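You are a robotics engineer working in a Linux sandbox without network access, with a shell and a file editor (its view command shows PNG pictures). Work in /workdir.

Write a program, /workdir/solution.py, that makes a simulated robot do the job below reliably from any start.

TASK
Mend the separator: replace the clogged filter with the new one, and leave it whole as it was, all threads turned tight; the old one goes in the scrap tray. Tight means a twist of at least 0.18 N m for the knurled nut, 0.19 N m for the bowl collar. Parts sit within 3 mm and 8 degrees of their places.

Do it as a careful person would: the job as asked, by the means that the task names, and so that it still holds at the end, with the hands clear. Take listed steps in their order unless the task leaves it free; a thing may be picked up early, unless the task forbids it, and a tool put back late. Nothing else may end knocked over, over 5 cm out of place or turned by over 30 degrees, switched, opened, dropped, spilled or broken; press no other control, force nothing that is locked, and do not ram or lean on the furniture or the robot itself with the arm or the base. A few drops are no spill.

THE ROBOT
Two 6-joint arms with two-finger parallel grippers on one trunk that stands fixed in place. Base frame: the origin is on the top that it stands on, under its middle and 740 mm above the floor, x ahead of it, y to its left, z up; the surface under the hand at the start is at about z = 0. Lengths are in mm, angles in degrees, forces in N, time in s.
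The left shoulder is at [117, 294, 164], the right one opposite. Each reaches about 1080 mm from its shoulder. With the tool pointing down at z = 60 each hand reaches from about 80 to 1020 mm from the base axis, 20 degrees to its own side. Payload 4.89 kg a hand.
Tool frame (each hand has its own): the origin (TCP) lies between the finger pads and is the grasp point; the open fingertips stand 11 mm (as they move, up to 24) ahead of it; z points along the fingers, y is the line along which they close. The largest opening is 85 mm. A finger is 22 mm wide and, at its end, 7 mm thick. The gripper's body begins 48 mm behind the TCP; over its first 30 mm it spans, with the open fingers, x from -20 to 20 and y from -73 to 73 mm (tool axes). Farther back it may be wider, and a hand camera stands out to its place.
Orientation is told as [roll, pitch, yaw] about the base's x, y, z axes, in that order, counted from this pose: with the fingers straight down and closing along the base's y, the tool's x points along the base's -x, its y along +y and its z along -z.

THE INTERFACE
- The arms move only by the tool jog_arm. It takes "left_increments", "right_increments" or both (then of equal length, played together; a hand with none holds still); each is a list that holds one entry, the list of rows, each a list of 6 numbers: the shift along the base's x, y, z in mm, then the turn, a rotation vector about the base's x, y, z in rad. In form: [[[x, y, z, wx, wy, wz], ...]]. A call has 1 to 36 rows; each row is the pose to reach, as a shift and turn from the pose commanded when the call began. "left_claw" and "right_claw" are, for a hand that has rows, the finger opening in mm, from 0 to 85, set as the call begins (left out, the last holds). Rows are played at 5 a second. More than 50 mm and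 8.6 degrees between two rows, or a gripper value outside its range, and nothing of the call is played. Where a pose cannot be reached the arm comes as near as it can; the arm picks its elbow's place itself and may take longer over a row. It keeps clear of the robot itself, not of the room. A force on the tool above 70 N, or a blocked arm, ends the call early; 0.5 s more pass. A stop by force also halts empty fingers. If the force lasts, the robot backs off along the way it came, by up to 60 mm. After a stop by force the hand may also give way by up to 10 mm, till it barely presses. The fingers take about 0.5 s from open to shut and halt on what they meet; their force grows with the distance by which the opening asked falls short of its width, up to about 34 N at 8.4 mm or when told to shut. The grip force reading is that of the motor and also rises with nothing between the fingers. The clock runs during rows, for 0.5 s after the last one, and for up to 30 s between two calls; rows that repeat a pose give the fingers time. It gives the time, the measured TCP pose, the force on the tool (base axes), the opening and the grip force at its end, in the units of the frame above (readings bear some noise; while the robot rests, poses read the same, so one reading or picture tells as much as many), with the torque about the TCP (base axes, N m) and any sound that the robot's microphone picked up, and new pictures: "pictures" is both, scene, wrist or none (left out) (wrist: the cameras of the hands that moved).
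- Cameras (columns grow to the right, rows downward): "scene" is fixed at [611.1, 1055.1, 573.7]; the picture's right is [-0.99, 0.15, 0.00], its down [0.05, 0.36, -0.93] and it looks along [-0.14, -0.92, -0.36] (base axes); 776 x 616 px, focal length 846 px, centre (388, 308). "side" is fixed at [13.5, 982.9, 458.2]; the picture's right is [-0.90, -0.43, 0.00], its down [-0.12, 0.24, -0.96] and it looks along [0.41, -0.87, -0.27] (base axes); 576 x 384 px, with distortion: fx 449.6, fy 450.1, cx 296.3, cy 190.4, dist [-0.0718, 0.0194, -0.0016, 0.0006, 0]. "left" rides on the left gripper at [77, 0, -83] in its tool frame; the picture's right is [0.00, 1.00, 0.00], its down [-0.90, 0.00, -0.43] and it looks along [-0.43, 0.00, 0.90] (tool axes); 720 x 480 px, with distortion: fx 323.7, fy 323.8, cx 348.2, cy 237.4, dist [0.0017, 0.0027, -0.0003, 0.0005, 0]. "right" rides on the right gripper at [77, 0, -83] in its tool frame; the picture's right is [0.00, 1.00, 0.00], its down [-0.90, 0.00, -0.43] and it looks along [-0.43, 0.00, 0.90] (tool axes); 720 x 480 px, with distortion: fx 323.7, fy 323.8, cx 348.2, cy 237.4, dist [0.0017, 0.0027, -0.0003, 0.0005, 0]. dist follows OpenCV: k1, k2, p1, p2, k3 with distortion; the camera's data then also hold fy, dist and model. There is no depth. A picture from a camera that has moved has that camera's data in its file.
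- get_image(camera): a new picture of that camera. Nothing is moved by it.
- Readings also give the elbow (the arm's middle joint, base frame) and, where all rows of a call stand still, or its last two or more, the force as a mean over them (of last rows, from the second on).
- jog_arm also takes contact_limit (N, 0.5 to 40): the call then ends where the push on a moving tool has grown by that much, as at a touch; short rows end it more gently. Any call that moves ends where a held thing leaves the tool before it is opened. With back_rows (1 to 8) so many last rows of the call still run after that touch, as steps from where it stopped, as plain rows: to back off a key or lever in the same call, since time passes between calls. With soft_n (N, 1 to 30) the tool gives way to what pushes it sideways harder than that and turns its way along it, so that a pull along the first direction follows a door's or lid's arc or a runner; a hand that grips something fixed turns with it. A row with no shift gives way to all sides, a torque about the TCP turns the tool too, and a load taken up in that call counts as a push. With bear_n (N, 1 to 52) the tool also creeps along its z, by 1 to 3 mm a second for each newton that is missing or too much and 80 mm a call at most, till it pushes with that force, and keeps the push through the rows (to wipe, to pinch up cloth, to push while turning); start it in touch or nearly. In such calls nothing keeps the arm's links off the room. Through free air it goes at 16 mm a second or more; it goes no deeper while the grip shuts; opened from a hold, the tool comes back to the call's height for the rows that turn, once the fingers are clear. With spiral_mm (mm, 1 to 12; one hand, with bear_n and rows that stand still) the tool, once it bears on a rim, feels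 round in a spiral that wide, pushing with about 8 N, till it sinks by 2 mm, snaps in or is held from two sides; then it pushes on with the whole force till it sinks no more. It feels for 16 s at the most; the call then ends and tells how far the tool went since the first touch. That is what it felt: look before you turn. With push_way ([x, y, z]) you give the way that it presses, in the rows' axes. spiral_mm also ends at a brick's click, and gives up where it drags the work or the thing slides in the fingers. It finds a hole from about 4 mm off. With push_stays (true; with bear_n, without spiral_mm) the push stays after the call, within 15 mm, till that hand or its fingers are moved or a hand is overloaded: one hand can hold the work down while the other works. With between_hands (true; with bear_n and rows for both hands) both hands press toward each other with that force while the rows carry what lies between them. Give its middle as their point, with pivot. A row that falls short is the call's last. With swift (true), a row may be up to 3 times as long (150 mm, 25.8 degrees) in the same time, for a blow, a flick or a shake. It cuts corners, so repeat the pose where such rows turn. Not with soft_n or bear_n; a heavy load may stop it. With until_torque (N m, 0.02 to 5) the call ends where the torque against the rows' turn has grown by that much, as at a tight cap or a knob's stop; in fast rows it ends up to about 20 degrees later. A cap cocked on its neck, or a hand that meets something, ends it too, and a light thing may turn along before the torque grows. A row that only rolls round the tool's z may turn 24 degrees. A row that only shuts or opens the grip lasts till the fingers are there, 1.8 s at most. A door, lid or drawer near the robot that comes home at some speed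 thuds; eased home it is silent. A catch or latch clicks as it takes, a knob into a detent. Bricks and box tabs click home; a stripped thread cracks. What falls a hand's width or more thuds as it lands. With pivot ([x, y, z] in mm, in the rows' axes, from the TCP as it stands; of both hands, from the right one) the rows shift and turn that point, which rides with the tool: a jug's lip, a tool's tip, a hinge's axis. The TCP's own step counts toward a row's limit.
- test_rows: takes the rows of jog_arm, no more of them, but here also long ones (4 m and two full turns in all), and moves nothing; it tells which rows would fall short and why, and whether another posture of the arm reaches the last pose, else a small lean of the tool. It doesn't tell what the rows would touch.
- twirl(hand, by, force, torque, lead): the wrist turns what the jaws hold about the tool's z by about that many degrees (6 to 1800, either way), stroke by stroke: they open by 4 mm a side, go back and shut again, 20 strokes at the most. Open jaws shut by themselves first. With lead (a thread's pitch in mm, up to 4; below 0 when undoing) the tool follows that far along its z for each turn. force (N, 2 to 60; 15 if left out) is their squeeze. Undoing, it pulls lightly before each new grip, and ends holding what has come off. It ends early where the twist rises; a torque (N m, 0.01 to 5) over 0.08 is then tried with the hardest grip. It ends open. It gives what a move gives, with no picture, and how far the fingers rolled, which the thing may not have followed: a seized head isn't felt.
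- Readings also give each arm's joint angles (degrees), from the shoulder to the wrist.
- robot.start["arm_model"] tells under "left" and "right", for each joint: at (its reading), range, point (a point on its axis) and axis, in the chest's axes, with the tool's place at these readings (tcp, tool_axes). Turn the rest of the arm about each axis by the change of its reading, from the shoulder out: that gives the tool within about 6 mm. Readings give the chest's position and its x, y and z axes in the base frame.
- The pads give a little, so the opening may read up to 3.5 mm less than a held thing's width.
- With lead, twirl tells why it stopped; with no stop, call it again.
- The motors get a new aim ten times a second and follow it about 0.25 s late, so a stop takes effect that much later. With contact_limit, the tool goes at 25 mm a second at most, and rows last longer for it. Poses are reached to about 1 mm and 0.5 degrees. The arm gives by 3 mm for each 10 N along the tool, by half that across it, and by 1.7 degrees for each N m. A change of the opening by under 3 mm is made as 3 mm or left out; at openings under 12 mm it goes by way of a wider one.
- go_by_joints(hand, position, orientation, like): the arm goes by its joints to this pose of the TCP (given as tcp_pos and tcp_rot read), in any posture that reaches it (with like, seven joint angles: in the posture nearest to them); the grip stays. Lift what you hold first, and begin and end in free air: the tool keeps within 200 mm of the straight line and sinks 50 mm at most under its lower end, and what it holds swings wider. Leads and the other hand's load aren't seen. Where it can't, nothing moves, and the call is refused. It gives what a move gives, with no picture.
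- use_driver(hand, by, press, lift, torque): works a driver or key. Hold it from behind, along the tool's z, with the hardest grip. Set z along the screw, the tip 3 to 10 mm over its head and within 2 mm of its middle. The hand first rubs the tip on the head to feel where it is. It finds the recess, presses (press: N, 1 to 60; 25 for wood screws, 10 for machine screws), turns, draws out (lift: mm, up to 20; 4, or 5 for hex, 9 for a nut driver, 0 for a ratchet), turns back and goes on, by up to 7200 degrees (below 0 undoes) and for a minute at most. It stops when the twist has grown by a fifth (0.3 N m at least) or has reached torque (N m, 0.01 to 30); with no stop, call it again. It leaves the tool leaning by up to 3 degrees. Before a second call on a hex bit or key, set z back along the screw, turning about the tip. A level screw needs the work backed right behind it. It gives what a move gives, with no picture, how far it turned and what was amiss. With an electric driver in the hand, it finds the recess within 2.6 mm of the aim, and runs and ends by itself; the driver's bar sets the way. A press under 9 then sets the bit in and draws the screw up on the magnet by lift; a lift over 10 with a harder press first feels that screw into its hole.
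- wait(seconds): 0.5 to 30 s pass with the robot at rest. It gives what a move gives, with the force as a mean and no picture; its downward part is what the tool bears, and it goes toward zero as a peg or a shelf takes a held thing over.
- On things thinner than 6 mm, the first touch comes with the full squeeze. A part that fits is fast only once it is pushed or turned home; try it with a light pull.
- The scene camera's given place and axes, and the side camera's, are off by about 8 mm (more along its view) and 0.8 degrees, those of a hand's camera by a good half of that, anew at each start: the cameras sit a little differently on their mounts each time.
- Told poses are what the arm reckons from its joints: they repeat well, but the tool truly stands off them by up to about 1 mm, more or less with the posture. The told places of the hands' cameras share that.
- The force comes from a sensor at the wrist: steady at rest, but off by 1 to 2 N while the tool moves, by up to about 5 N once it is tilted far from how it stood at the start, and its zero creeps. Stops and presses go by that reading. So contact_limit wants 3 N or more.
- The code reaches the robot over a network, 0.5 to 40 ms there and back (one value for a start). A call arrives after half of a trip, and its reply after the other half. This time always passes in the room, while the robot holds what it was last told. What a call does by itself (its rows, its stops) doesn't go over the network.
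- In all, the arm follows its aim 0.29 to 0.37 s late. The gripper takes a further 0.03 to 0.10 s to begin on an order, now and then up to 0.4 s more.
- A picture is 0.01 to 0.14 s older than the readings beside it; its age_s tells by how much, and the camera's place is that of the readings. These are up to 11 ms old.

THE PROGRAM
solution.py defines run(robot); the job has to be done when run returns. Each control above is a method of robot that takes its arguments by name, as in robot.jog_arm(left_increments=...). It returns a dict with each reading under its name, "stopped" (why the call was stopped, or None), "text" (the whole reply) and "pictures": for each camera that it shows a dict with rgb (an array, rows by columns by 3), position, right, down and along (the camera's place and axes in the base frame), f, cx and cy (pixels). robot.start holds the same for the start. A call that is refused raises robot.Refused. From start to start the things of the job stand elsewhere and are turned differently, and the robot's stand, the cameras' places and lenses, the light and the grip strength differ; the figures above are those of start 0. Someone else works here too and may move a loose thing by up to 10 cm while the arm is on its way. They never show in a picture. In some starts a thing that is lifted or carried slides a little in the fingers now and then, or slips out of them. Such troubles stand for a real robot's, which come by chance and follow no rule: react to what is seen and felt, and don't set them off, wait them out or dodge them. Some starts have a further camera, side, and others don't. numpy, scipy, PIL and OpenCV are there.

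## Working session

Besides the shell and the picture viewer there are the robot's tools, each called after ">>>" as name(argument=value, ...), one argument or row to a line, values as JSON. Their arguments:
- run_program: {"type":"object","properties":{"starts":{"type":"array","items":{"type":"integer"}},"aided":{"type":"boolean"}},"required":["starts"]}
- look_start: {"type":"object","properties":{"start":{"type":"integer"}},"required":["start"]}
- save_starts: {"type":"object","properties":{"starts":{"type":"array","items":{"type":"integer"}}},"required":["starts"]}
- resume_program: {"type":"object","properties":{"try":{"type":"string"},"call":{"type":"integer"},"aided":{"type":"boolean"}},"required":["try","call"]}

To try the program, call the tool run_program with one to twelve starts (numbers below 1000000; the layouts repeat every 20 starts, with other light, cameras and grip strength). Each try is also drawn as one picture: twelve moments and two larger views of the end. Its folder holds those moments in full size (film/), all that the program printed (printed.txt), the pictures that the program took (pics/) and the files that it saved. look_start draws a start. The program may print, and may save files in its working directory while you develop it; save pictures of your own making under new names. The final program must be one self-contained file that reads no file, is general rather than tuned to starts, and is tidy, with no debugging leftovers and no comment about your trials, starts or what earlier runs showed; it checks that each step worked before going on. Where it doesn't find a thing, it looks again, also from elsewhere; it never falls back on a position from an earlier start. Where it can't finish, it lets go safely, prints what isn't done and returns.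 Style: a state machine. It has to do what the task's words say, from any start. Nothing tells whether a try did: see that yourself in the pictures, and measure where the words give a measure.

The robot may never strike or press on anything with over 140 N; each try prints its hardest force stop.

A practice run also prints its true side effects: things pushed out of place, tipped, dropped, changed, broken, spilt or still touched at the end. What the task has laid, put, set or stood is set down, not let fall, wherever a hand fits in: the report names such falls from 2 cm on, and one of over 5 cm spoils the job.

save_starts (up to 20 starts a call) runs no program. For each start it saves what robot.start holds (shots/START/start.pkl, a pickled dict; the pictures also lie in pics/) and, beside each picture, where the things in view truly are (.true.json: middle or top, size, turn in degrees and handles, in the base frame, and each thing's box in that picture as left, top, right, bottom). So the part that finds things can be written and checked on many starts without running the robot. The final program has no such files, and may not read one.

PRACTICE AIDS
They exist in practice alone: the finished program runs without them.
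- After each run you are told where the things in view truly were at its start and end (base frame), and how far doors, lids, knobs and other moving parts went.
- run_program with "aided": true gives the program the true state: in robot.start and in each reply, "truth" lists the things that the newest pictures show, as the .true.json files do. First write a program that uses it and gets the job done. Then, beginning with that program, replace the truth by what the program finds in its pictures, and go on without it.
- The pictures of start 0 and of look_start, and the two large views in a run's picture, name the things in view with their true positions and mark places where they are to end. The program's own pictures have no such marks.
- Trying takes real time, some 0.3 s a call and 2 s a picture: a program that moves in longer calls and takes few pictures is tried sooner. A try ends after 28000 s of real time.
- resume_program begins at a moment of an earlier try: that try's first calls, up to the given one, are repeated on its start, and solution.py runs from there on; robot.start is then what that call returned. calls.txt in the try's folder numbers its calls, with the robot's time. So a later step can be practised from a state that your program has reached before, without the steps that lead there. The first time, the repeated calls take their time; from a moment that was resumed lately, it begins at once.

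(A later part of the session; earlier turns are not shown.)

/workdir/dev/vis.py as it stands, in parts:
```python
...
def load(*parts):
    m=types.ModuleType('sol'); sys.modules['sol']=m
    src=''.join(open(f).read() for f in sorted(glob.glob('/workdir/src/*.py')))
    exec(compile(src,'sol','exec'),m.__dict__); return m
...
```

View /workdir/v.png

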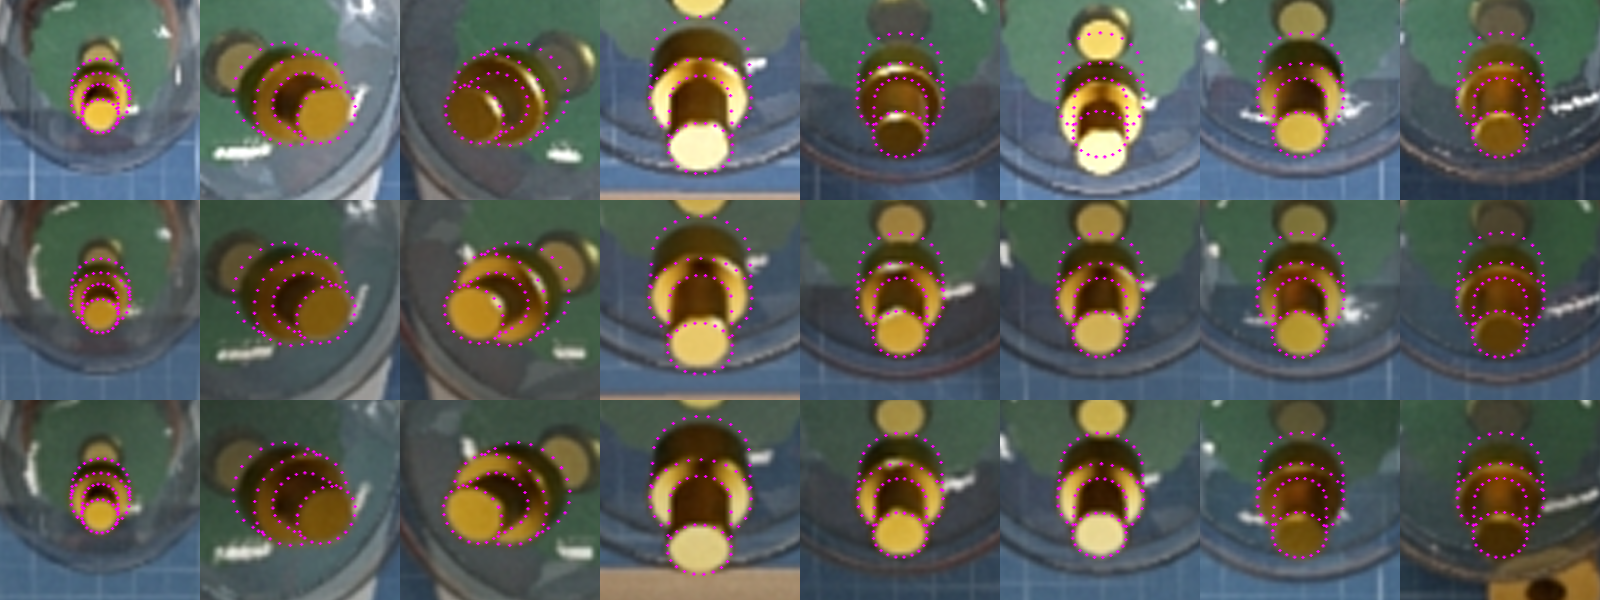

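```bash
cd /workdir && ls -la . src dev data && cat src/a_geometry.py && cat src/b_vision.py
```

```text
.:
total 10840
drwxr-xr-x  9 agent agent    4096 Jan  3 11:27 .
drwxr-xr-x 22 root  root     4096 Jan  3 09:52 ..
drwxr-xr-x  2 agent agent    4096 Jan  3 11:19 data
drwxr-xr-x  2 agent agent    4096 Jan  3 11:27 dev
-rw-r--r--  1 agent agent   20448 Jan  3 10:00 layouts.txt
-rw-r--r--  1 agent agent 2274116 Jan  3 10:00 m_left.png
-rw-r--r--  1 agent agent 2369045 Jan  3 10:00 m_right.png
-rw-r--r--  1 agent agent 3789107 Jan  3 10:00 m_scene.png
drwxr-xr-x  2 agent agent    4096 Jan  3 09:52 pics
drwxr-xr-x 20 agent agent    4096 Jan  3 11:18 runs
drwxr-xr-x 22 agent agent    4096 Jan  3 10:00 shots
-rw-r--r--  1 agent agent    4222 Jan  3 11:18 solution.py
drwxr-xr-x  2 agent agent    4096 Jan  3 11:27 src
drwxr-xr-x  3 agent agent    4096 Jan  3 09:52 start0
-rw-r--r--  1 agent agent 1202024 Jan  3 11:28 v.png
-rw-r--r--  1 agent agent 1386551 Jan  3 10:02 v2.png

data:
total 71052
drwxr-xr-x 2 agent agent     4096 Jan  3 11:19 .
drwxr-xr-x 9 agent agent     4096 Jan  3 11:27 ..
-rw-r--r-- 1 agent agent 12468435 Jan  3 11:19 cal0.pkl
-rw-r--r-- 1 agent agent 12468304 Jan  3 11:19 cal10.pkl
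-rw-r--r-- 1 agent agent 12468304 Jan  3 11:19 cal11.pkl
-rw-r--r-- 1 agent agent 11429128 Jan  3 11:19 cal14.pkl
-rw-r--r-- 1 agent agent 12467857 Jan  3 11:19 cal3.pkl
-rw-r--r-- 1 agent agent 11429383 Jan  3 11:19 cal7.pkl

dev:
total 32
drwxr-xr-x 2 agent agent 4096 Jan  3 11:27 .
drwxr-xr-x 9 agent agent 4096 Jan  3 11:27 ..
-rw-r--r-- 1 agent agent 1566 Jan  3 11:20 col.py
-rw-r--r-- 1 agent agent 1293 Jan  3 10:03 kin.py
-rw-r--r-- 1 agent agent 3047 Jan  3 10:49 lib0.py
-rw-r--r-- 1 agent agent  605 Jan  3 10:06 mont.py
-rw-r--r-- 1 agent agent  729 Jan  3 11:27 t_cal.py
-rw-r--r-- 1 agent agent 1127 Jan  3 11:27 vis.py

src:
total 28
drwxr-xr-x 2 agent agent  4096 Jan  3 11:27 .
drwxr-xr-x 9 agent agent  4096 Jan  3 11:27 ..
-rw-r--r-- 1 agent agent  2900 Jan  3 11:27 a_geometry.py
-rw-r--r-- 1 agent agent 13452 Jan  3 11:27 b_vision.py
"""Replace the clogged filter of an airbrush water separator.

The right hand does the work and sees with its own camera; the left one is parked.
The job is a state machine (see Job.STATES): undo the collar, lift off the bowl with the
collar, take off the nut, the baffle disc and the old filter, and build it up again in
the leaflet's order with the new filter.  Lengths are in mm, angles in degrees.
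"""
from dataclasses import dataclass

import cv2
import numpy as np
from scipy.spatial.transform import Rotation

UP = np.array([0.0, 0.0, 1.0])
TOOL_DOWN = np.diag([-1.0, 1.0, -1.0])

# Heights above the table.
BOARD_Z = 8.0
TRAY_FLOOR_Z = 12.0
PLATE_Z = 18.0
TRAY_RIM_Z = 30.0
STEM_TOP = 127.0


@dataclass(frozen=True)
class Part:
    """A round part.  Its foot is the middle of its underside."""
    name: str
    colour: str
    tiers: tuple            # cylinders (radius, from, to), measured up from the foot
    seat: float = 0.0       # height of the foot in the whole separator
    hole: float = 0.0       # radius of the bore
    grip: float = 0.0       # height of the TCP over the foot when it is held
    width: float = 0.0      # width between the pads when it is held

    @property
    def height(self):
        return max(t[2] for t in self.tiers)

    @property
    def radius(self):
        return max(t[0] for t in self.tiers)


OLD = Part("clogged filter", "black", ((13.0, 0.0, 28.0),), 76.0, 4.9, 31.0, 26.0)
NEW = Part("new filter", "bronze", ((13.0, 0.0, 28.0),), 76.0, 4.9, 31.0, 26.0)
BAFFLE = Part("baffle disc", "orange", ((15.5, 0.0, 9.0),), 104.0, 4.9, 24.5, 31.0)
NUT = Part("knurled nut", "green", ((13.1, 0.0, 12.0),), 113.0, 4.5, 25.0, 26.7)
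BOWL = Part("bowl", "brass", ((5.0, 77.0, 84.0), (3.0, 84.0, 91.0)), 62.0, 0.0, 52.0, 42.0)
STEM = Part("stem", "brass", ((4.0, 116.0, STEM_TOP),))


def unit(v):
    v = np.asarray(v, float)
    return v / np.maximum(np.linalg.norm(v, axis=-1, keepdims=True), 1e-9)


def turn(rotvec):
    return Rotation.from_rotvec(rotvec).as_matrix()


def attitude(yaw=0.0, tilt=0.0):
    """Tool axes with the fingers leaning by `tilt` from straight down toward `yaw`."""
    return Rotation.from_euler("yz", [-tilt, yaw], degrees=True).as_matrix() @ TOOL_DOWN


def at(xy, z):
    return np.array([xy[0], xy[1], z], float)


def apart(a, b):
    return float(np.hypot(a[0] - b[0], a[1] - b[1]))


def across(axis):
    """Two unit vectors square to `axis` and to each other."""
    first = unit(np.cross(axis, np.eye(3)[np.argmin(np.abs(axis))]))
    return first, np.cross(axis, first)


@dataclass
class Pose:
    foot: np.ndarray
    axis: np.ndarray
    support: float = 0.0    # share of the outline that edges in the pictures bear out

    @property
    def tilt(self):
        return float(np.degrees(np.arccos(np.clip(self.axis[2], -1, 1))))

    def point(self, height):
        return self.foot + height * self.axis


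# ---------------------------------------------------------------------------- vision

BOARD_TINT = np.array([0.60, 0.785, 1.0])
# Hue from, hue to, least saturation.
COLOURS = {
    "blue": (185.0, 240.0, 0.16),
    "red": (-25.0, 13.0, 0.45),
    "orange": (11.0, 32.0, 0.54),
    "bronze": (31.0, 52.0, 0.52),
    "brass": (28.0, 65.0, 0.28),
    "green": (70.0, 170.0, 0.18),
}


def ramp(x, width):
    return np.clip(0.5 + x / width, 0.0, 1.0)


class View:
    """A picture of the hand camera, with the camera's mount and colour cast corrected."""

    def __init__(self, picture, mount=None, gains=(1.0, 1.0, 1.0)):
        self.picture = picture
        left, _, right = np.linalg.svd(np.array([picture[k] for k in ("right", "down", "along")]).T)
        self.told_axes = left @ right
        self.matrix = np.array([[picture["f"], 0, picture["cx"]],
                                [0, picture.get("fy", picture["f"]), picture["cy"]], [0, 0, 1]], float)
        self.dist = np.array(picture.get("dist", np.zeros(5)), float)
        self.remount(np.zeros(6) if mount is None else mount)
        rgb = picture["rgb"].astype(np.float32) * (np.float32(gains) / 255)
        self.rgb = np.clip(cv2.GaussianBlur(rgb, (0, 0), 0.7), 0, 1)
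        self.hsv = cv2.cvtColor(self.rgb, cv2.COLOR_RGB2HSV)
        self.lab = cv2.cvtColor(self.rgb, cv2.COLOR_RGB2Lab) * np.float32([0.7, 1.0, 1.0])
        self.maps = {}

    def remount(self, mount):
        self.eye = np.asarray(self.picture["position"], float) + self.told_axes @ mount[:3]
        self.axes = self.told_axes @ turn(mount[3:])

    def project(self, points):
        q = (np.asarray(points, float) - self.eye) @ self.axes
        depth = np.maximum(q[..., 2], 1.0)
        x, y = np.clip(q[..., 0] / depth, -3, 3), np.clip(q[..., 1] / depth, -3, 3)
        k1, k2, p1, p2, k3 = self.dist
        r2 = x * x + y * y
        radial = 1 + r2 * (k1 + r2 * (k2 + r2 * k3))
        u = x * radial + 2 * p1 * x * y + p2 * (r2 + 2 * x * x)
        v = y * radial + 2 * p2 * x * y + p1 * (r2 + 2 * y * y)
        return np.stack([u, v], -1) * np.diag(self.matrix)[:2] + self.matrix[:2, 2]

    def rays(self, pixels):
        flat = cv2.undistortPoints(np.reshape(pixels, (-1, 1, 2)).astype(float), self.matrix, self.dist)
        return np.c_[flat[:, 0], np.ones(len(flat))] @ self.axes.T

    def on_level(self, pixels, z):
        rays = self.rays(pixels)
        return self.eye + rays * ((z - self.eye[2]) / np.minimum(rays[:, 2:], -1e-3))

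    def sees(self, pixels, margin=3):
        rows, cols = self.rgb.shape[:2]
        u, v = pixels[..., 0], pixels[..., 1]
        return (u > margin) & (u < cols - 1 - margin) & (v > margin) & (v < rows - 1 - margin)

    @staticmethod
    def sample(image, pixels):
        return cv2.remap(image, pixels.astype(np.float32), None, cv2.INTER_LINEAR)

    def colour(self, name):
        """How well each pixel has the named colour, 0 to 1."""
        if name not in self.maps:
            hue, sat, val = cv2.split(self.hsv)
            if name == "black":
                score = ramp(0.22 - val, 0.06) * (1 - self.colour("blue")) * (1 - self.colour("red"))
            else:
                low, high, least = COLOURS[name]
                off = np.abs((hue - (low + high) / 2 + 180) % 360 - 180)
                score = ramp((high - low) / 2 - off, 4.0) * ramp(sat - least, 0.08) * ramp(val - 0.07, 0.04)
            self.maps[name] = score.astype(np.float32)
        return self.maps[name]


def white_balance(view):
    """Channel gains that give the work board its known tint."""
    board = view.rgb[view.colour("blue") > 0.9]
    if len(board) < 3000:
        return np.ones(3)
    lit = board[board[:, 2] >= np.median(board[:, 2])]
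    gains = BOARD_TINT / np.median(lit / lit[:, 2:], axis=0)
    green = np.clip(gains[1] / np.sqrt(gains[0] * gains[2]), 0.92, 1.08)
    warm = np.clip(np.sqrt(gains[0] / gains[2]), 0.94, 1.06) ** 0.5
    return np.array([warm, green, 1 / warm])


def outline(part, pose, eye):
    """Points and tangents on the edges of a part that can be seen from `eye`."""
    axis, sight = pose.axis, eye - pose.foot
    level = sight @ axis
    reach = np.linalg.norm(sight - level * axis)
    near = unit(sight - level * axis) if reach > 1e-6 else across(axis)[0]
    side = np.cross(axis, near)
    points, tangents = [], []

    def arc(radius, height, half):
        count = max(3, int(half / np.pi * (14 + 2.2 * radius)))
        angle = ((np.arange(count) + 0.5) / count * 2 - 1)[:, None] * half
        points.append(pose.point(height) + radius * (np.cos(angle) * near + np.sin(angle) * side))
        tangents.append(np.cos(angle) * side - np.sin(angle) * near)

    for radius, low, high in part.tiers:
        half = np.arccos(min(1.0, radius / max(reach, 1e-6)))
        for height, facing in ((high, level > high), (low, level < low)):
            if facing:
                arc(radius, height, np.pi)
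                if part.hole and abs(level - height) > 0.4 * reach:
                    arc(part.hole, height, np.pi)
            elif half > 0.3 and part is not STEM:
                arc(radius, height, half)
        if half > 0.3:
            heights = np.linspace(low, high, int((high - low) / 2.5) + 3)[1:-1, None]
            for sign in (1, -1):
                points.append(pose.point(heights) + radius * (np.cos(half) * near + sign * np.sin(half) * side))
                tangents.append(np.tile(axis, (len(heights), 1)))
    points, tangents = np.vstack(points), np.vstack(tangents)
    if len(part.tiers) > 1:
        way = points[:, None] + unit(eye - points)[:, None] * np.arange(0.5, 30, 0.7)[:, None] - pose.foot
        height = way @ axis
        radial = np.linalg.norm(way - height[..., None] * axis, axis=-1)
        hidden = np.any([(radial < r - 0.1) & (height > a) & (height < b) for r, a, b in part.tiers], (0, 2))
        points, tangents = points[~hidden], tangents[~hidden]
    return points, tangents


def find_edges(view, points, tangents, reach):
    """For each model point the strongest colour edge across it, within `reach` pixels."""
    pixels = view.project(points)
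    along = unit(view.project(points + 0.2 * tangents) - pixels)
    normals = np.c_[-along[:, 1], along[:, 0]]
    steps = np.arange(-reach - 1.0, reach + 1.01, 0.5)
    line = pixels[:, None] + steps[None, :, None] * normals[:, None]
    profile = sum(view.sample(view.lab, line + k * along[:, None]) for k in (-0.8, 0.0, 0.8)) / 3
    slope = np.linalg.norm(profile[:, 2:] - profile[:, :-2], axis=-1)
    steps = steps[1:-1]
    peak = (slope[:, 1:-1] >= slope[:, :-2]) & (slope[:, 1:-1] >= slope[:, 2:])
    merit = peak * slope[:, 1:-1] * np.exp(-0.5 * (steps[1:-1] / (0.8 * reach)) ** 2)
    best, rows = merit.argmax(1) + 1, np.arange(len(points))
    before, top, after = (slope[rows, best + k] for k in (-1, 0, 1))
    shift = steps[best] + 0.25 * (before - after) / np.minimum(before - 2 * top + after, -1e-6)
    weight = np.clip((top - 1.0) / 4.0, 0, 1) * (merit.max(1) > 0) * view.sees(pixels, reach + 2)
    return pixels + np.clip(shift, -reach, reach)[:, None] * normals, normals, weight


def adjust(state, sigmas, place, part, views, reaches):
    """Robust least squares of `state` on edges.  `place(state)` gives the part's pose and may
    remount the views; `sigmas` are the spreads of the prior about the first state."""
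    first, state = np.array(state, float), np.array(state, float)
    sigmas = np.array(sigmas, float)
    for reach in reaches:
        pose = place(state)
        frame = np.array([*across(pose.axis), pose.axis])
        matches = []
        for view in views:
            points, tangents = outline(part, pose, view.eye)
            matches.append((points - pose.foot, *find_edges(view, points, tangents, reach)))

        def misses(s):
            moved = place(s)
            spin = turn(np.cross(frame[2], moved.axis))
            return np.concatenate([((v.project(moved.foot + m[0] @ spin.T) - m[1]) * m[2]).sum(1)
                                   for v, m in zip(views, matches)])

        strength = np.concatenate([m[3] for m in matches])
        miss = misses(state)
        nudges = np.diag(np.minimum(sigmas, 1.0) * 1e-2)
        slopes = np.array([(misses(state + n) - miss) / n.sum() for n in nudges]).T
        step = np.zeros(len(state))
        for scale in (0.6 * reach, 0.35 * reach, 0.25 * reach, 0.25 * reach):
            weight = strength / (1 + ((miss + slopes @ step) / scale) ** 2)
            step = np.linalg.solve(slopes.T @ (slopes * weight[:, None]) + np.diag(sigmas ** -2),
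                                   -slopes.T @ (miss * weight) - (state - first) * sigmas ** -2)
        state = state + step
    borne = np.minimum(2 * strength, 1) * (np.abs(misses(state)) < 1.2)
    shares = [float(b.mean()) for b in np.split(borne, np.cumsum([len(m[0]) for m in matches])[:-1])]
    return state, shares


def fit(views, part, pose, shifts, tilts=(), reaches=(7, 5, 3, 2, 2)):
    """Refine a pose.  `shifts` and `tilts` list what may change, as (direction, spread)."""
    middle = part.height - (part.height - part.tiers[0][1]) / 2
    ways = np.array([way for way, _ in (*shifts, *tilts)], float)
    n = len(shifts)

    def place(state):
        axis = turn(np.radians(state[n:] @ ways[n:])) @ pose.axis
        return Pose(pose.point(middle) + state[:n] @ ways[:n] - middle * axis, axis)

    sigmas = [spread for _, spread in (*shifts, *tilts)]
    state, shares = adjust(np.zeros(len(ways)), sigmas, place, part, views, reaches)
    result = place(state)
    result.support = min(shares)
    return result


LEVEL = (((1, 0, 0), 5.0), ((0, 1, 0), 5.0))
ANY_WAY = (*LEVEL, ((0, 0, 1), 5.0))


def silhouette(view, part, pose):
    """Pixels inside the picture of a part, and pixels just round it."""
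    first, second = across(pose.axis)
    angle = np.linspace(0, 2 * np.pi, 24, endpoint=False)[:, None]
    ring = np.cos(angle) * first + np.sin(angle) * second
    hulls = [view.project(np.vstack([pose.point(low) + r * ring, pose.point(high) + r * ring]))
             for r, low, high in part.tiers]
    corner = np.floor(np.vstack(hulls).min(0)) - 8
    size = np.minimum(np.ceil(np.vstack(hulls).max(0) - corner).astype(int) + 8, 600)
    body = np.zeros(size[::-1], np.uint8)
    for hull in hulls:
        cv2.fillConvexPoly(body, cv2.convexHull(np.int32(np.round((hull - corner) * 8))), 1, shift=3)
    rim = cv2.dilate(body, cv2.getStructuringElement(cv2.MORPH_ELLIPSE, (9, 9))) - body
    return (np.argwhere(body)[:, ::-1] + corner).astype(int), (np.argwhere(rim)[:, ::-1] + corner).astype(int)


def match(view, members, reach):
    """The shift in pixels, up to `reach`, at which (part, pose) pairs fit their colours best."""
    total = 0
    for part, pose in members:
        inside, rim = silhouette(view, part, pose)
        low, high = rim.min(0), rim.max(0) + 1
        kernel = np.zeros((high - low)[::-1], np.float32)
        kernel[tuple((inside - low).T[::-1])] = 1 / len(inside)
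        kernel[tuple((rim - low).T[::-1])] = -0.7 / len(rim)
        cols, rows = np.meshgrid(*(np.arange(a - reach, b + reach) for a, b in zip(low, high)))
        window = view.sample(view.colour(part.colour), np.dstack([cols, rows]))
        total = total + cv2.matchTemplate(window, kernel, cv2.TM_CCORR) / len(members)
    _, score, _, where = cv2.minMaxLoc(total)
    return np.array(where, float) - reach, score


def slide(view, pose, height, shift):
    """The pose moved level so that its point at `height` moves by `shift` in the picture."""
    point = pose.point(height)
    return Pose(pose.foot + view.on_level(view.project(point) + shift, point[2])[0] - point, pose.axis)


def sight_drain(view, xy, reach):
    """Where the bowl's drain stands on the whole separator, as a ray's foot near `xy`."""
    bowl = Pose(at(xy, BOWL.seat), UP)
    shift, _ = match(view, [(BOWL, bowl), (NUT, Pose(at(xy, NUT.seat), UP))], reach)
    bowl = slide(view, bowl, 84.0, shift)
    shift, score = match(view, [(BOWL, bowl)], 6)
    bowl = fit([view], BOWL, slide(view, bowl, 84.0, shift), LEVEL, reaches=(3, 2, 2))
    return bowl if score > 0.35 and bowl.support > 0.45 else None


MOUNT_SPREAD = np.array([4.0, 4.0, 4.0, 0.008, 0.008, 0.008])


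def calibrate(views, sightings):
    """The camera's true seat on the hand and the separator's axis, from views of the drain."""
    pixels = [v.project(s.point(84.0)) for v, s in zip(views, sightings)]
    sigmas = np.r_[50.0, 50.0, MOUNT_SPREAD]

    def place(state):
        for view in views:
            view.remount(state[2:])
        return Pose(at(state, BOWL.seat), UP)

    def misses(state):
        point = place(state).point(84.0)
        return np.concatenate([v.project(point) - p for v, p in zip(views, pixels)])

    first = np.r_[np.mean([s.foot[:2] for s in sightings], axis=0), np.zeros(6)]
    state = first.copy()
    for scale in (10.0, 3.0, 1.5, 1.0, 1.0):
        miss = misses(state)
        slopes = np.array([(misses(state + n) - miss) / n.sum() for n in np.diag(sigmas * 1e-3)]).T
        weight = 1 / (1 + (miss / scale) ** 2) / 0.3 ** 2
        state = state + np.linalg.solve(slopes.T @ (slopes * weight[:, None]) + np.diag(sigmas ** -2),
                                        -slopes.T @ (miss * weight) - (state - first) * sigmas ** -2)
    return state[2:], state[:2], np.linalg.norm(misses(state).reshape(-1, 2), axis=1)
```

```bash
cd /workdir && cat dev/vis.py dev/t_cal.py dev/lib0.py dev/mont.py && cat solution.py | head -80
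```

```text
import sys,pickle,glob,types,json
import numpy as np,cv2
def load(*parts):
    m=types.ModuleType('sol'); sys.modules['sol']=m
    src=''.join(open(f).read() for f in sorted(glob.glob('/workdir/src/*.py')))
    exec(compile(src,'sol','exec'),m.__dict__); return m
def png(f):
    d=json.load(open(f[:-4]+'.json')); d['rgb']=cv2.imread(f)[:,:,::-1].copy(); return d
def draw(S,view,items,half=50,size=240,centre=None):
    part,pose=items[0]
    c=view.project(pose.point((part.height+part.tiers[0][1])/2)) if centre is None else np.array(centre,float)
    k=size/(2*half)
    M=np.float32([[k,0,size/2-k*c[0]],[0,k,size/2-k*c[1]]])
    im=cv2.warpAffine(view.picture['rgb'],M,(size,size),flags=cv2.INTER_CUBIC)
    for part,pose in items:
        for p in view.project(S.outline(part,pose,view.eye)[0]):
            q=(p-c)*k+size/2; cv2.circle(im,(int(q[0]*8),int(q[1]*8)),8,(255,0,255),-1,cv2.LINE_AA,3)
    return im
def sheet(ims,cols,out='/workdir/v.png'):
    ims=list(ims)
    while len(ims)%cols: ims.append(ims[0]*0)
    cv2.imwrite(out,np.vstack([np.hstack(ims[i:i+cols]) for i in range(0,len(ims),cols)])[:,:,::-1])
from vis import *
S=load(); np.set_printoptions(precision=2,suppress=True,linewidth=170)
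ims=[]
for s in [0,3,7,10,11,14]:
    D=pickle.load(open(f'/workdir/data/cal{s}.pkl','rb'))
    g=S.white_balance(S.View(D[0]['pic']))
    T={t['name']:t for d in D for t in d['truth']}; c=np.array(T['bowl collar']['centre'][:2])
    V=[S.View(d['pic'],None,g) for d in D if d['tag']=='d']
    Z=[S.sight_drain(v,c+[3,-4],30) for v in V]
    if s in(0,3,7): ims+=[draw(S,v,[(S.BOWL,z)],26,200) for v,z in zip(V,Z) if z]
    print(s,g,[z and round(z.support,2) for z in Z])
    ok=[i for i,z in enumerate(Z) if z]
    m,xy,res=S.calibrate([V[i] for i in ok],[Z[i] for i in ok])
    print('   ',m[:3],np.degrees(m[3:]),xy-c,res)
sheet(ims,8)
import numpy as np, cv2, pickle
from scipy.spatial.transform import Rotation as Rot
R0=np.diag([-1.,1.,-1.])
def rot(rpy): return Rot.from_euler('xyz',rpy,degrees=True).as_matrix()@R0
class Arm:
    def __init__(s,robot,hand):
        s.r=robot; s.h=hand; s.last=robot.start
        s.sync()
    def sync(s):
        s.p=np.array(s.last[s.h+'_tcp_pos'],float); s.R=rot(s.last[s.h+'_tcp_rot'])
    def show(s,tag=''):
        o=s.last;h=s.h
        print(tag,'t',o['clock'],'p',o[h+'_tcp_pos'],'r',o[h+'_tcp_rot'],'F',o[h+'_ft_force'],'T',o[h+'_torque'],'w',o[h+'_grip_width'],'g',o[h+'_gripper_force'],'stop',(o['stopped'] or '')[:40])
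        known=('clock','left_','right_','chest')
        for l in o['text'].split('\n'):
            if not l.startswith(known) and 'joints allow' not in l and not l.startswith('stopped'): print('      |',l)
    def go(s,p=None,R=None,claw=None,step=45,astep=8,hold=0,tag='go',**kw):
        p=s.p if p is None else np.array(p,float)
        R=s.R if R is None else (rot(R) if np.ndim(R)==1 else R)
        while True:
            d=p-s.p; w=Rot.from_matrix(R@s.R.T).as_rotvec()
            n=max(1,int(np.ceil(max(np.linalg.norm(d)/step,np.degrees(np.linalg.norm(w))/astep))))
            m=min(n,36-hold)
            rows=[[*(d*(i+1)/n),*(w*(i+1)/n)] for i in range(m)]
            rows+= [rows[-1]]*hold
            a={s.h+'_increments':[[[float(v) for v in r] for r in rows]]}
            if claw is not None: a[s.h+'_claw']=claw
            s.last=s.r.jog_arm(**a,**kw)
            s.p=s.p+d*m/n; s.R=Rot.from_rotvec(w*m/n).as_matrix()@s.R
            s.show(tag)
            if s.last['stopped']: s.sync(); break
            if 'out of reach' in s.last['text']: raise SystemExit('short')
            if m==n: break
        return s.last
    def call(s,name,**kw):
        s.last=getattr(s.r,name)(**kw); s.sync(); s.show(name); return s.last
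    def pic(s,cam=None):
        return s.r.get_image(camera=cam or s.h)['pictures'][cam or s.h]
    def lookat(s,target,dist,tilt,yaw=0,**kw):
        # camera axis tilted 'tilt' from straight down toward heading yaw
        R=rot([0,-(tilt-25.5),yaw])
        along=R@np.array([-0.43,0,0.903])
        cam=np.array(target,float)-along*dist
        return s.go(cam-R@np.array([77,0,-83.]),R,**kw)
    def path(s,poses,claw=None,tag='path',**kw):
        rows=[[float(v) for v in (*(p-s.p),*Rot.from_matrix(R@s.R.T).as_rotvec())] for p,R in poses]
        a={s.h+'_increments':[rows]}
        if claw is not None: a[s.h+'_claw']=claw
        s.last=s.r.jog_arm(**a,**kw); s.p,s.R=poses[-1]; s.show(tag)
        if s.last['stopped']: s.sync()
        return s.last
    def truth(s,*names,cam='scene'):
        o=s.r.get_image(camera=cam)
        tr=o.get('truth') or []
        if isinstance(tr,dict): tr=tr.get('things',tr)
        for t in tr:
            if t['name'] in names: print('   TRUE',t['name'],t['centre'],t['yaw'],t['tilt'],t['foot_top_z'])
def cpose(c,psi,z,tilt=46,ahead=10):
    R=rot([0,-tilt,psi]); return np.array([c[0],c[1],z])-ahead*R[:,2],R
import sys
from PIL import Image
# usage: mont.py out cols scale  file[:l,t,r,b][:r] ...
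out,cols,sc=sys.argv[1],int(sys.argv[2]),float(sys.argv[3])
ims=[]
for a in sys.argv[4:]:
    f=a.split(':'); im=Image.open(f[0]).convert('RGB')
    if len(f)>1 and f[1]: im=im.crop(tuple(map(int,f[1].split(','))))
    if len(f)>2: im=im.rotate(180)
    ims.append(im.resize((int(im.width*sc),int(im.height*sc)),Image.LANCZOS))
w=max(i.width for i in ims);h=max(i.height for i in ims)
M=Image.new('RGB',(w*cols,h*((len(ims)+cols-1)//cols)))
for k,i in enumerate(ims): M.paste(i,((k%cols)*w,(k//cols)*h))
M.save(out)
import numpy as np, cv2, pickle
from scipy.spatial.transform import Rotation as Rot
R0=np.diag([-1.,1.,-1.])
def rot(rpy): return Rot.from_euler('xyz',rpy,degrees=True).as_matrix()@R0
class Arm:
    def __init__(s,robot,hand):
        s.r=robot; s.h=hand; s.last=robot.start
        s.sync()
    def sync(s):
        s.p=np.array(s.last[s.h+'_tcp_pos'],float); s.R=rot(s.last[s.h+'_tcp_rot'])
    def show(s,tag=''):
        o=s.last;h=s.h
        print(tag,'t',o['clock'],'p',o[h+'_tcp_pos'],'r',o[h+'_tcp_rot'],'F',o[h+'_ft_force'],'T',o[h+'_torque'],'w',o[h+'_grip_width'],'g',o[h+'_gripper_force'],'stop',(o['stopped'] or '')[:40])
        known=('clock','left_','right_','chest')
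        for l in o['text'].split('\n'):
            if not l.startswith(known) and 'joints allow' not in l and not l.startswith('stopped'): print('      |',l)
    def go(s,p=None,R=None,claw=None,step=45,astep=8,hold=0,tag='go',**kw):
        p=s.p if p is None else np.array(p,float)
        R=s.R if R is None else (rot(R) if np.ndim(R)==1 else R)
        while True:
            d=p-s.p; w=Rot.from_matrix(R@s.R.T).as_rotvec()
            n=max(1,int(np.ceil(max(np.linalg.norm(d)/step,np.degrees(np.linalg.norm(w))/astep))))
            m=min(n,36-hold)
            rows=[[*(d*(i+1)/n),*(w*(i+1)/n)] for i in range(m)]
            rows+= [rows[-1]]*hold
            a={s.h+'_increments':[[[float(v) for v in r] for r in rows]]}
            if claw is not None: a[s.h+'_claw']=claw
            s.last=s.r.jog_arm(**a,**kw)
            s.p=s.p+d*m/n; s.R=Rot.from_rotvec(w*m/n).as_matrix()@s.R
            s.show(tag)
            if s.last['stopped']: s.sync(); break
            if 'out of reach' in s.last['text']: raise SystemExit('short')
            if m==n: break
        return s.last
    def call(s,name,**kw):
        s.last=getattr(s.r,name)(**kw); s.sync(); s.show(name); return s.last
    def pic(s,cam=None):
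        return s.r.get_image(camera=cam or s.h)['pictures'][cam or s.h]
    def lookat(s,target,dist,tilt,yaw=0,**kw):
        # camera axis tilted 'tilt' from straight down toward heading yaw
        R=rot([0,-(tilt-25.5),yaw])
        along=R@np.array([-0.43,0,0.903])
        cam=np.array(target,float)-along*dist
        return s.go(cam-R@np.array([77,0,-83.]),R,**kw)
    def path(s,poses,claw=None,tag='path',**kw):
        rows=[[float(v) for v in (*(p-s.p),*Rot.from_matrix(R@s.R.T).as_rotvec())] for p,R in poses]
        a={s.h+'_increments':[rows]}
        if claw is not None: a[s.h+'_claw']=claw
        s.last=s.r.jog_arm(**a,**kw); s.p,s.R=poses[-1]; s.show(tag)
        if s.last['stopped']: s.sync()
        return s.last
    def truth(s,*names,cam='scene'):
        o=s.r.get_image(camera=cam)
        tr=o.get('truth') or []
        if isinstance(tr,dict): tr=tr.get('things',tr)
        for t in tr:
            if t['name'] in names: print('   TRUE',t['name'],t['centre'],t['yaw'],t['tilt'],t['foot_top_z'])
def cpose(c,psi,z,tilt=46,ahead=10):
    R=rot([0,-tilt,psi]); return np.array([c[0],c[1],z])-ahead*R[:,2],R
def run(robot):
    Arm.show=lambda s,tag='':None
    A=Arm(robot,'right'); L=Arm(robot,'left')
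    T={t['name']:t for t in robot.start['truth']}
    L.go([L.p[0],L.p[1],400]); L.go([620,560,400])
    A.go([A.p[0],A.p[1],400]); 
    S=[]
    def shot(tag,p,r):
        o=A.go(p,r,hold=2,pictures='wrist')
        S.append(dict(tag=tag,pic=o['pictures']['right'],p=o['right_tcp_pos'],r=o['right_tcp_rot'],truth=o['truth']))
    shot('over',[280,40,400],[0,0,0])
    x,y=T['bowl collar']['centre'][:2]
    shot('d',[x,y,260],[0,0,0])
    shot('d',[x+50,y-60,200],[0,0,0])
    shot('d',[x+50,y+60,200],[0,0,0])
    shot('d',[x,y,160],[0,0,0])
    shot('d',[x,y,185],[0,0,-90])
    shot('d',[x,y,185],[0,0,0])
    shot('d',[x,y,185],[0,0,90])
    shot('d',[x,y,185],[0,0,180])
    A.go([x,y,220],[0,0,90]); A.go([x,y,220],[0,0,0])
```

View /workdir/start0/pics/000_scene.png

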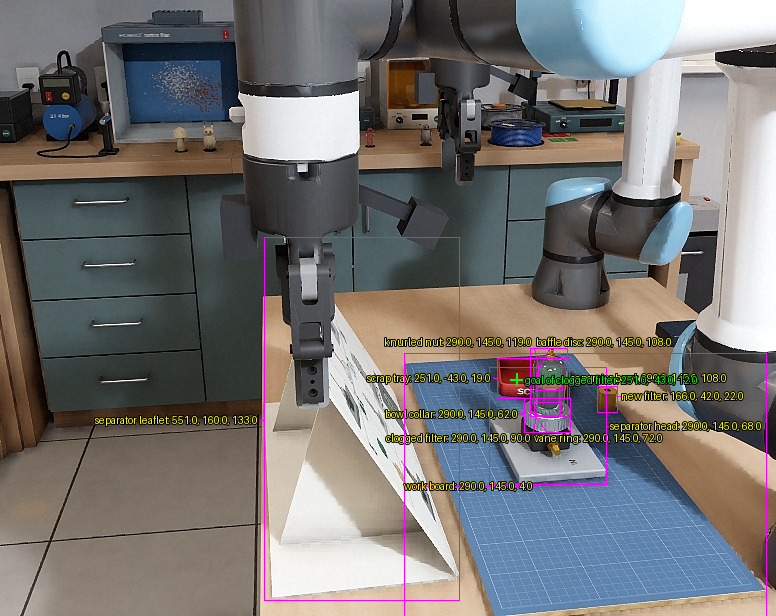

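```bash
cd /workdir && python3 -c "
import pickle
D=pickle.load(open('data/cal0.pkl','rb'))
for t in D[0]['truth']: print(t)
print(D[0]['pic'].keys())
import cv2
cv2.imwrite('v2.png',D[0]['pic']['rgb'][:,:,::-1])
"; cd dev; python3 t_cal.py
```

```text
{'name': 'vane ring', 'centre': [290.0, 145.0, 72.0], 'size': [27.0, 27.0, 8.0], 'yaw': -90.0, 'tilt': 0, 'foot_top_z': [68.0, 76.0]}
{'name': 'new filter', 'centre': [166.0, 42.0, 22.0], 'size': [26.0, 26.0, 28.0], 'yaw': 57.0, 'tilt': 0, 'foot_top_z': [8.0, 36.0]}
{'name': 'baffle disc', 'centre': [290.0, 145.0, 108.0], 'size': [31.0, 31.0, 9.0], 'yaw': -86.0, 'tilt': 0, 'foot_top_z': [104.0, 113.0]}
{'name': 'separator bowl', 'centre': [290.0, 145.0, 108.0], 'size': [47.0, 47.0, 91.0], 'yaw': -90.0, 'tilt': 0, 'foot_top_z': [62.0, 153.0]}
{'name': 'knurled nut', 'centre': [290.0, 145.0, 119.0], 'size': [27.0, 27.0, 12.0], 'yaw': -90.0, 'tilt': 0, 'foot_top_z': [113.0, 125.0]}
{'name': 'bowl collar', 'centre': [290.0, 145.0, 62.0], 'size': [57.0, 57.0, 19.0], 'yaw': -90.0, 'tilt': 0, 'foot_top_z': [52.0, 71.0]}
{'name': 'clogged filter', 'centre': [290.0, 145.0, 90.0], 'size': [26.0, 26.0, 28.0], 'yaw': -90.0, 'tilt': 0, 'foot_top_z': [76.0, 104.0]}
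{'name': 'trap scrap', 'top': [251.0, -43.0, 12.0], 'size': [94.0, 84.0], 'yaw': 168.0}
{'name': 'separator head', 'centre': [290.0, 145.0, 68.0], 'size': [150.0, 110.0, 119.0], 'yaw': -90.0, 'tilt': 0, 'foot_top_z': [8.0, 127.0]}
{'name': 'scrap tray', 'centre': [251.0, -43.0, 19.0], 'size': [100.0, 90.0, 22.0], 'yaw': 168.0, 'tilt': 0, 'foot_top_z': [8.0, 30.0]}
{'name': 'work board', 'centre': [290.0, 145.0, 4.0], 'size': [580.0, 280.0, 8.0], 'yaw': -90.0, 'tilt': 0, 'foot_top_z': [0.0, 8.0]}
{'name': 'separator leaflet', 'centre': [551.0, 160.0, 133.0], 'size': [420.0, 193.0, 265.0], 'yaw': -89.0, 'tilt': 0, 'foot_top_z': [0.0, 265.0]}
dict_keys(['position', 'right', 'down', 'along', 'f', 'cx', 'cy', 'fy', 'dist', 'model', 'age_s', 'rgb'])
0 [1.02 1.   0.98] [0.87, 0.78, 0.64, 0.78, 0.69, 0.5, 0.79, 0.71]
    [-0.34 -1.36 -4.72] [-0.11  0.33 -0.45] [1.04 0.57] [0.15 0.28 0.24 0.69 0.33 5.1  0.55 0.22]
3 [1.   0.98 1.  ] [0.81, 0.68, 0.77, 0.57, 0.76, 0.82, 0.74, 0.65]
    [ 1.49  0.1  -4.73] [-0.02 -0.04  0.05] [0.99 0.09] [0.23 0.28 0.26 0.16 0.55 0.8  0.18 0.34]
7 [1.01 0.96 0.99] [0.89, 0.76, 0.9, 0.81, 0.91, 0.97, 0.67, 0.63]
    [ 0.11 -3.73 -0.05] [-0.51  0.45 -0.17] [ 0.59 -0.56] [0.15 0.07 0.07 0.17 0.6  0.63 0.87 0.81]
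10 [0.98 0.99 1.02] [0.85, 0.72, 0.75, 0.72, 0.71, 0.49, 0.79, 0.6]
    [-1.95  2.09 -1.79] [-0.28 -0.04  0.23] [0.17 0.04] [0.08 0.11 0.14 0.25 0.41 4.75 0.38 0.57]
11 [0.98 1.   1.02] [0.85, 0.74, 0.75, 0.77, 0.78, 0.49, 0.79, 0.7]
    [ 3.65  4.3  -0.99] [ 0.26 -0.08 -0.4 ] [ 0.32 -0.14] [0.42 0.53 0.6  0.53 0.41 3.97 0.11 0.38]
14 [1.02 0.96 0.98] [0.9, 0.96, 0.91, 0.93, 0.94, 0.94, 0.94, 0.79]
    [1.14 1.5  8.01] [ 0.12 -0.11 -0.6 ] [-0.16  0.  ] [0.08 0.19 0.16 0.25 0.51 0.13 0.33 0.1 ]
```

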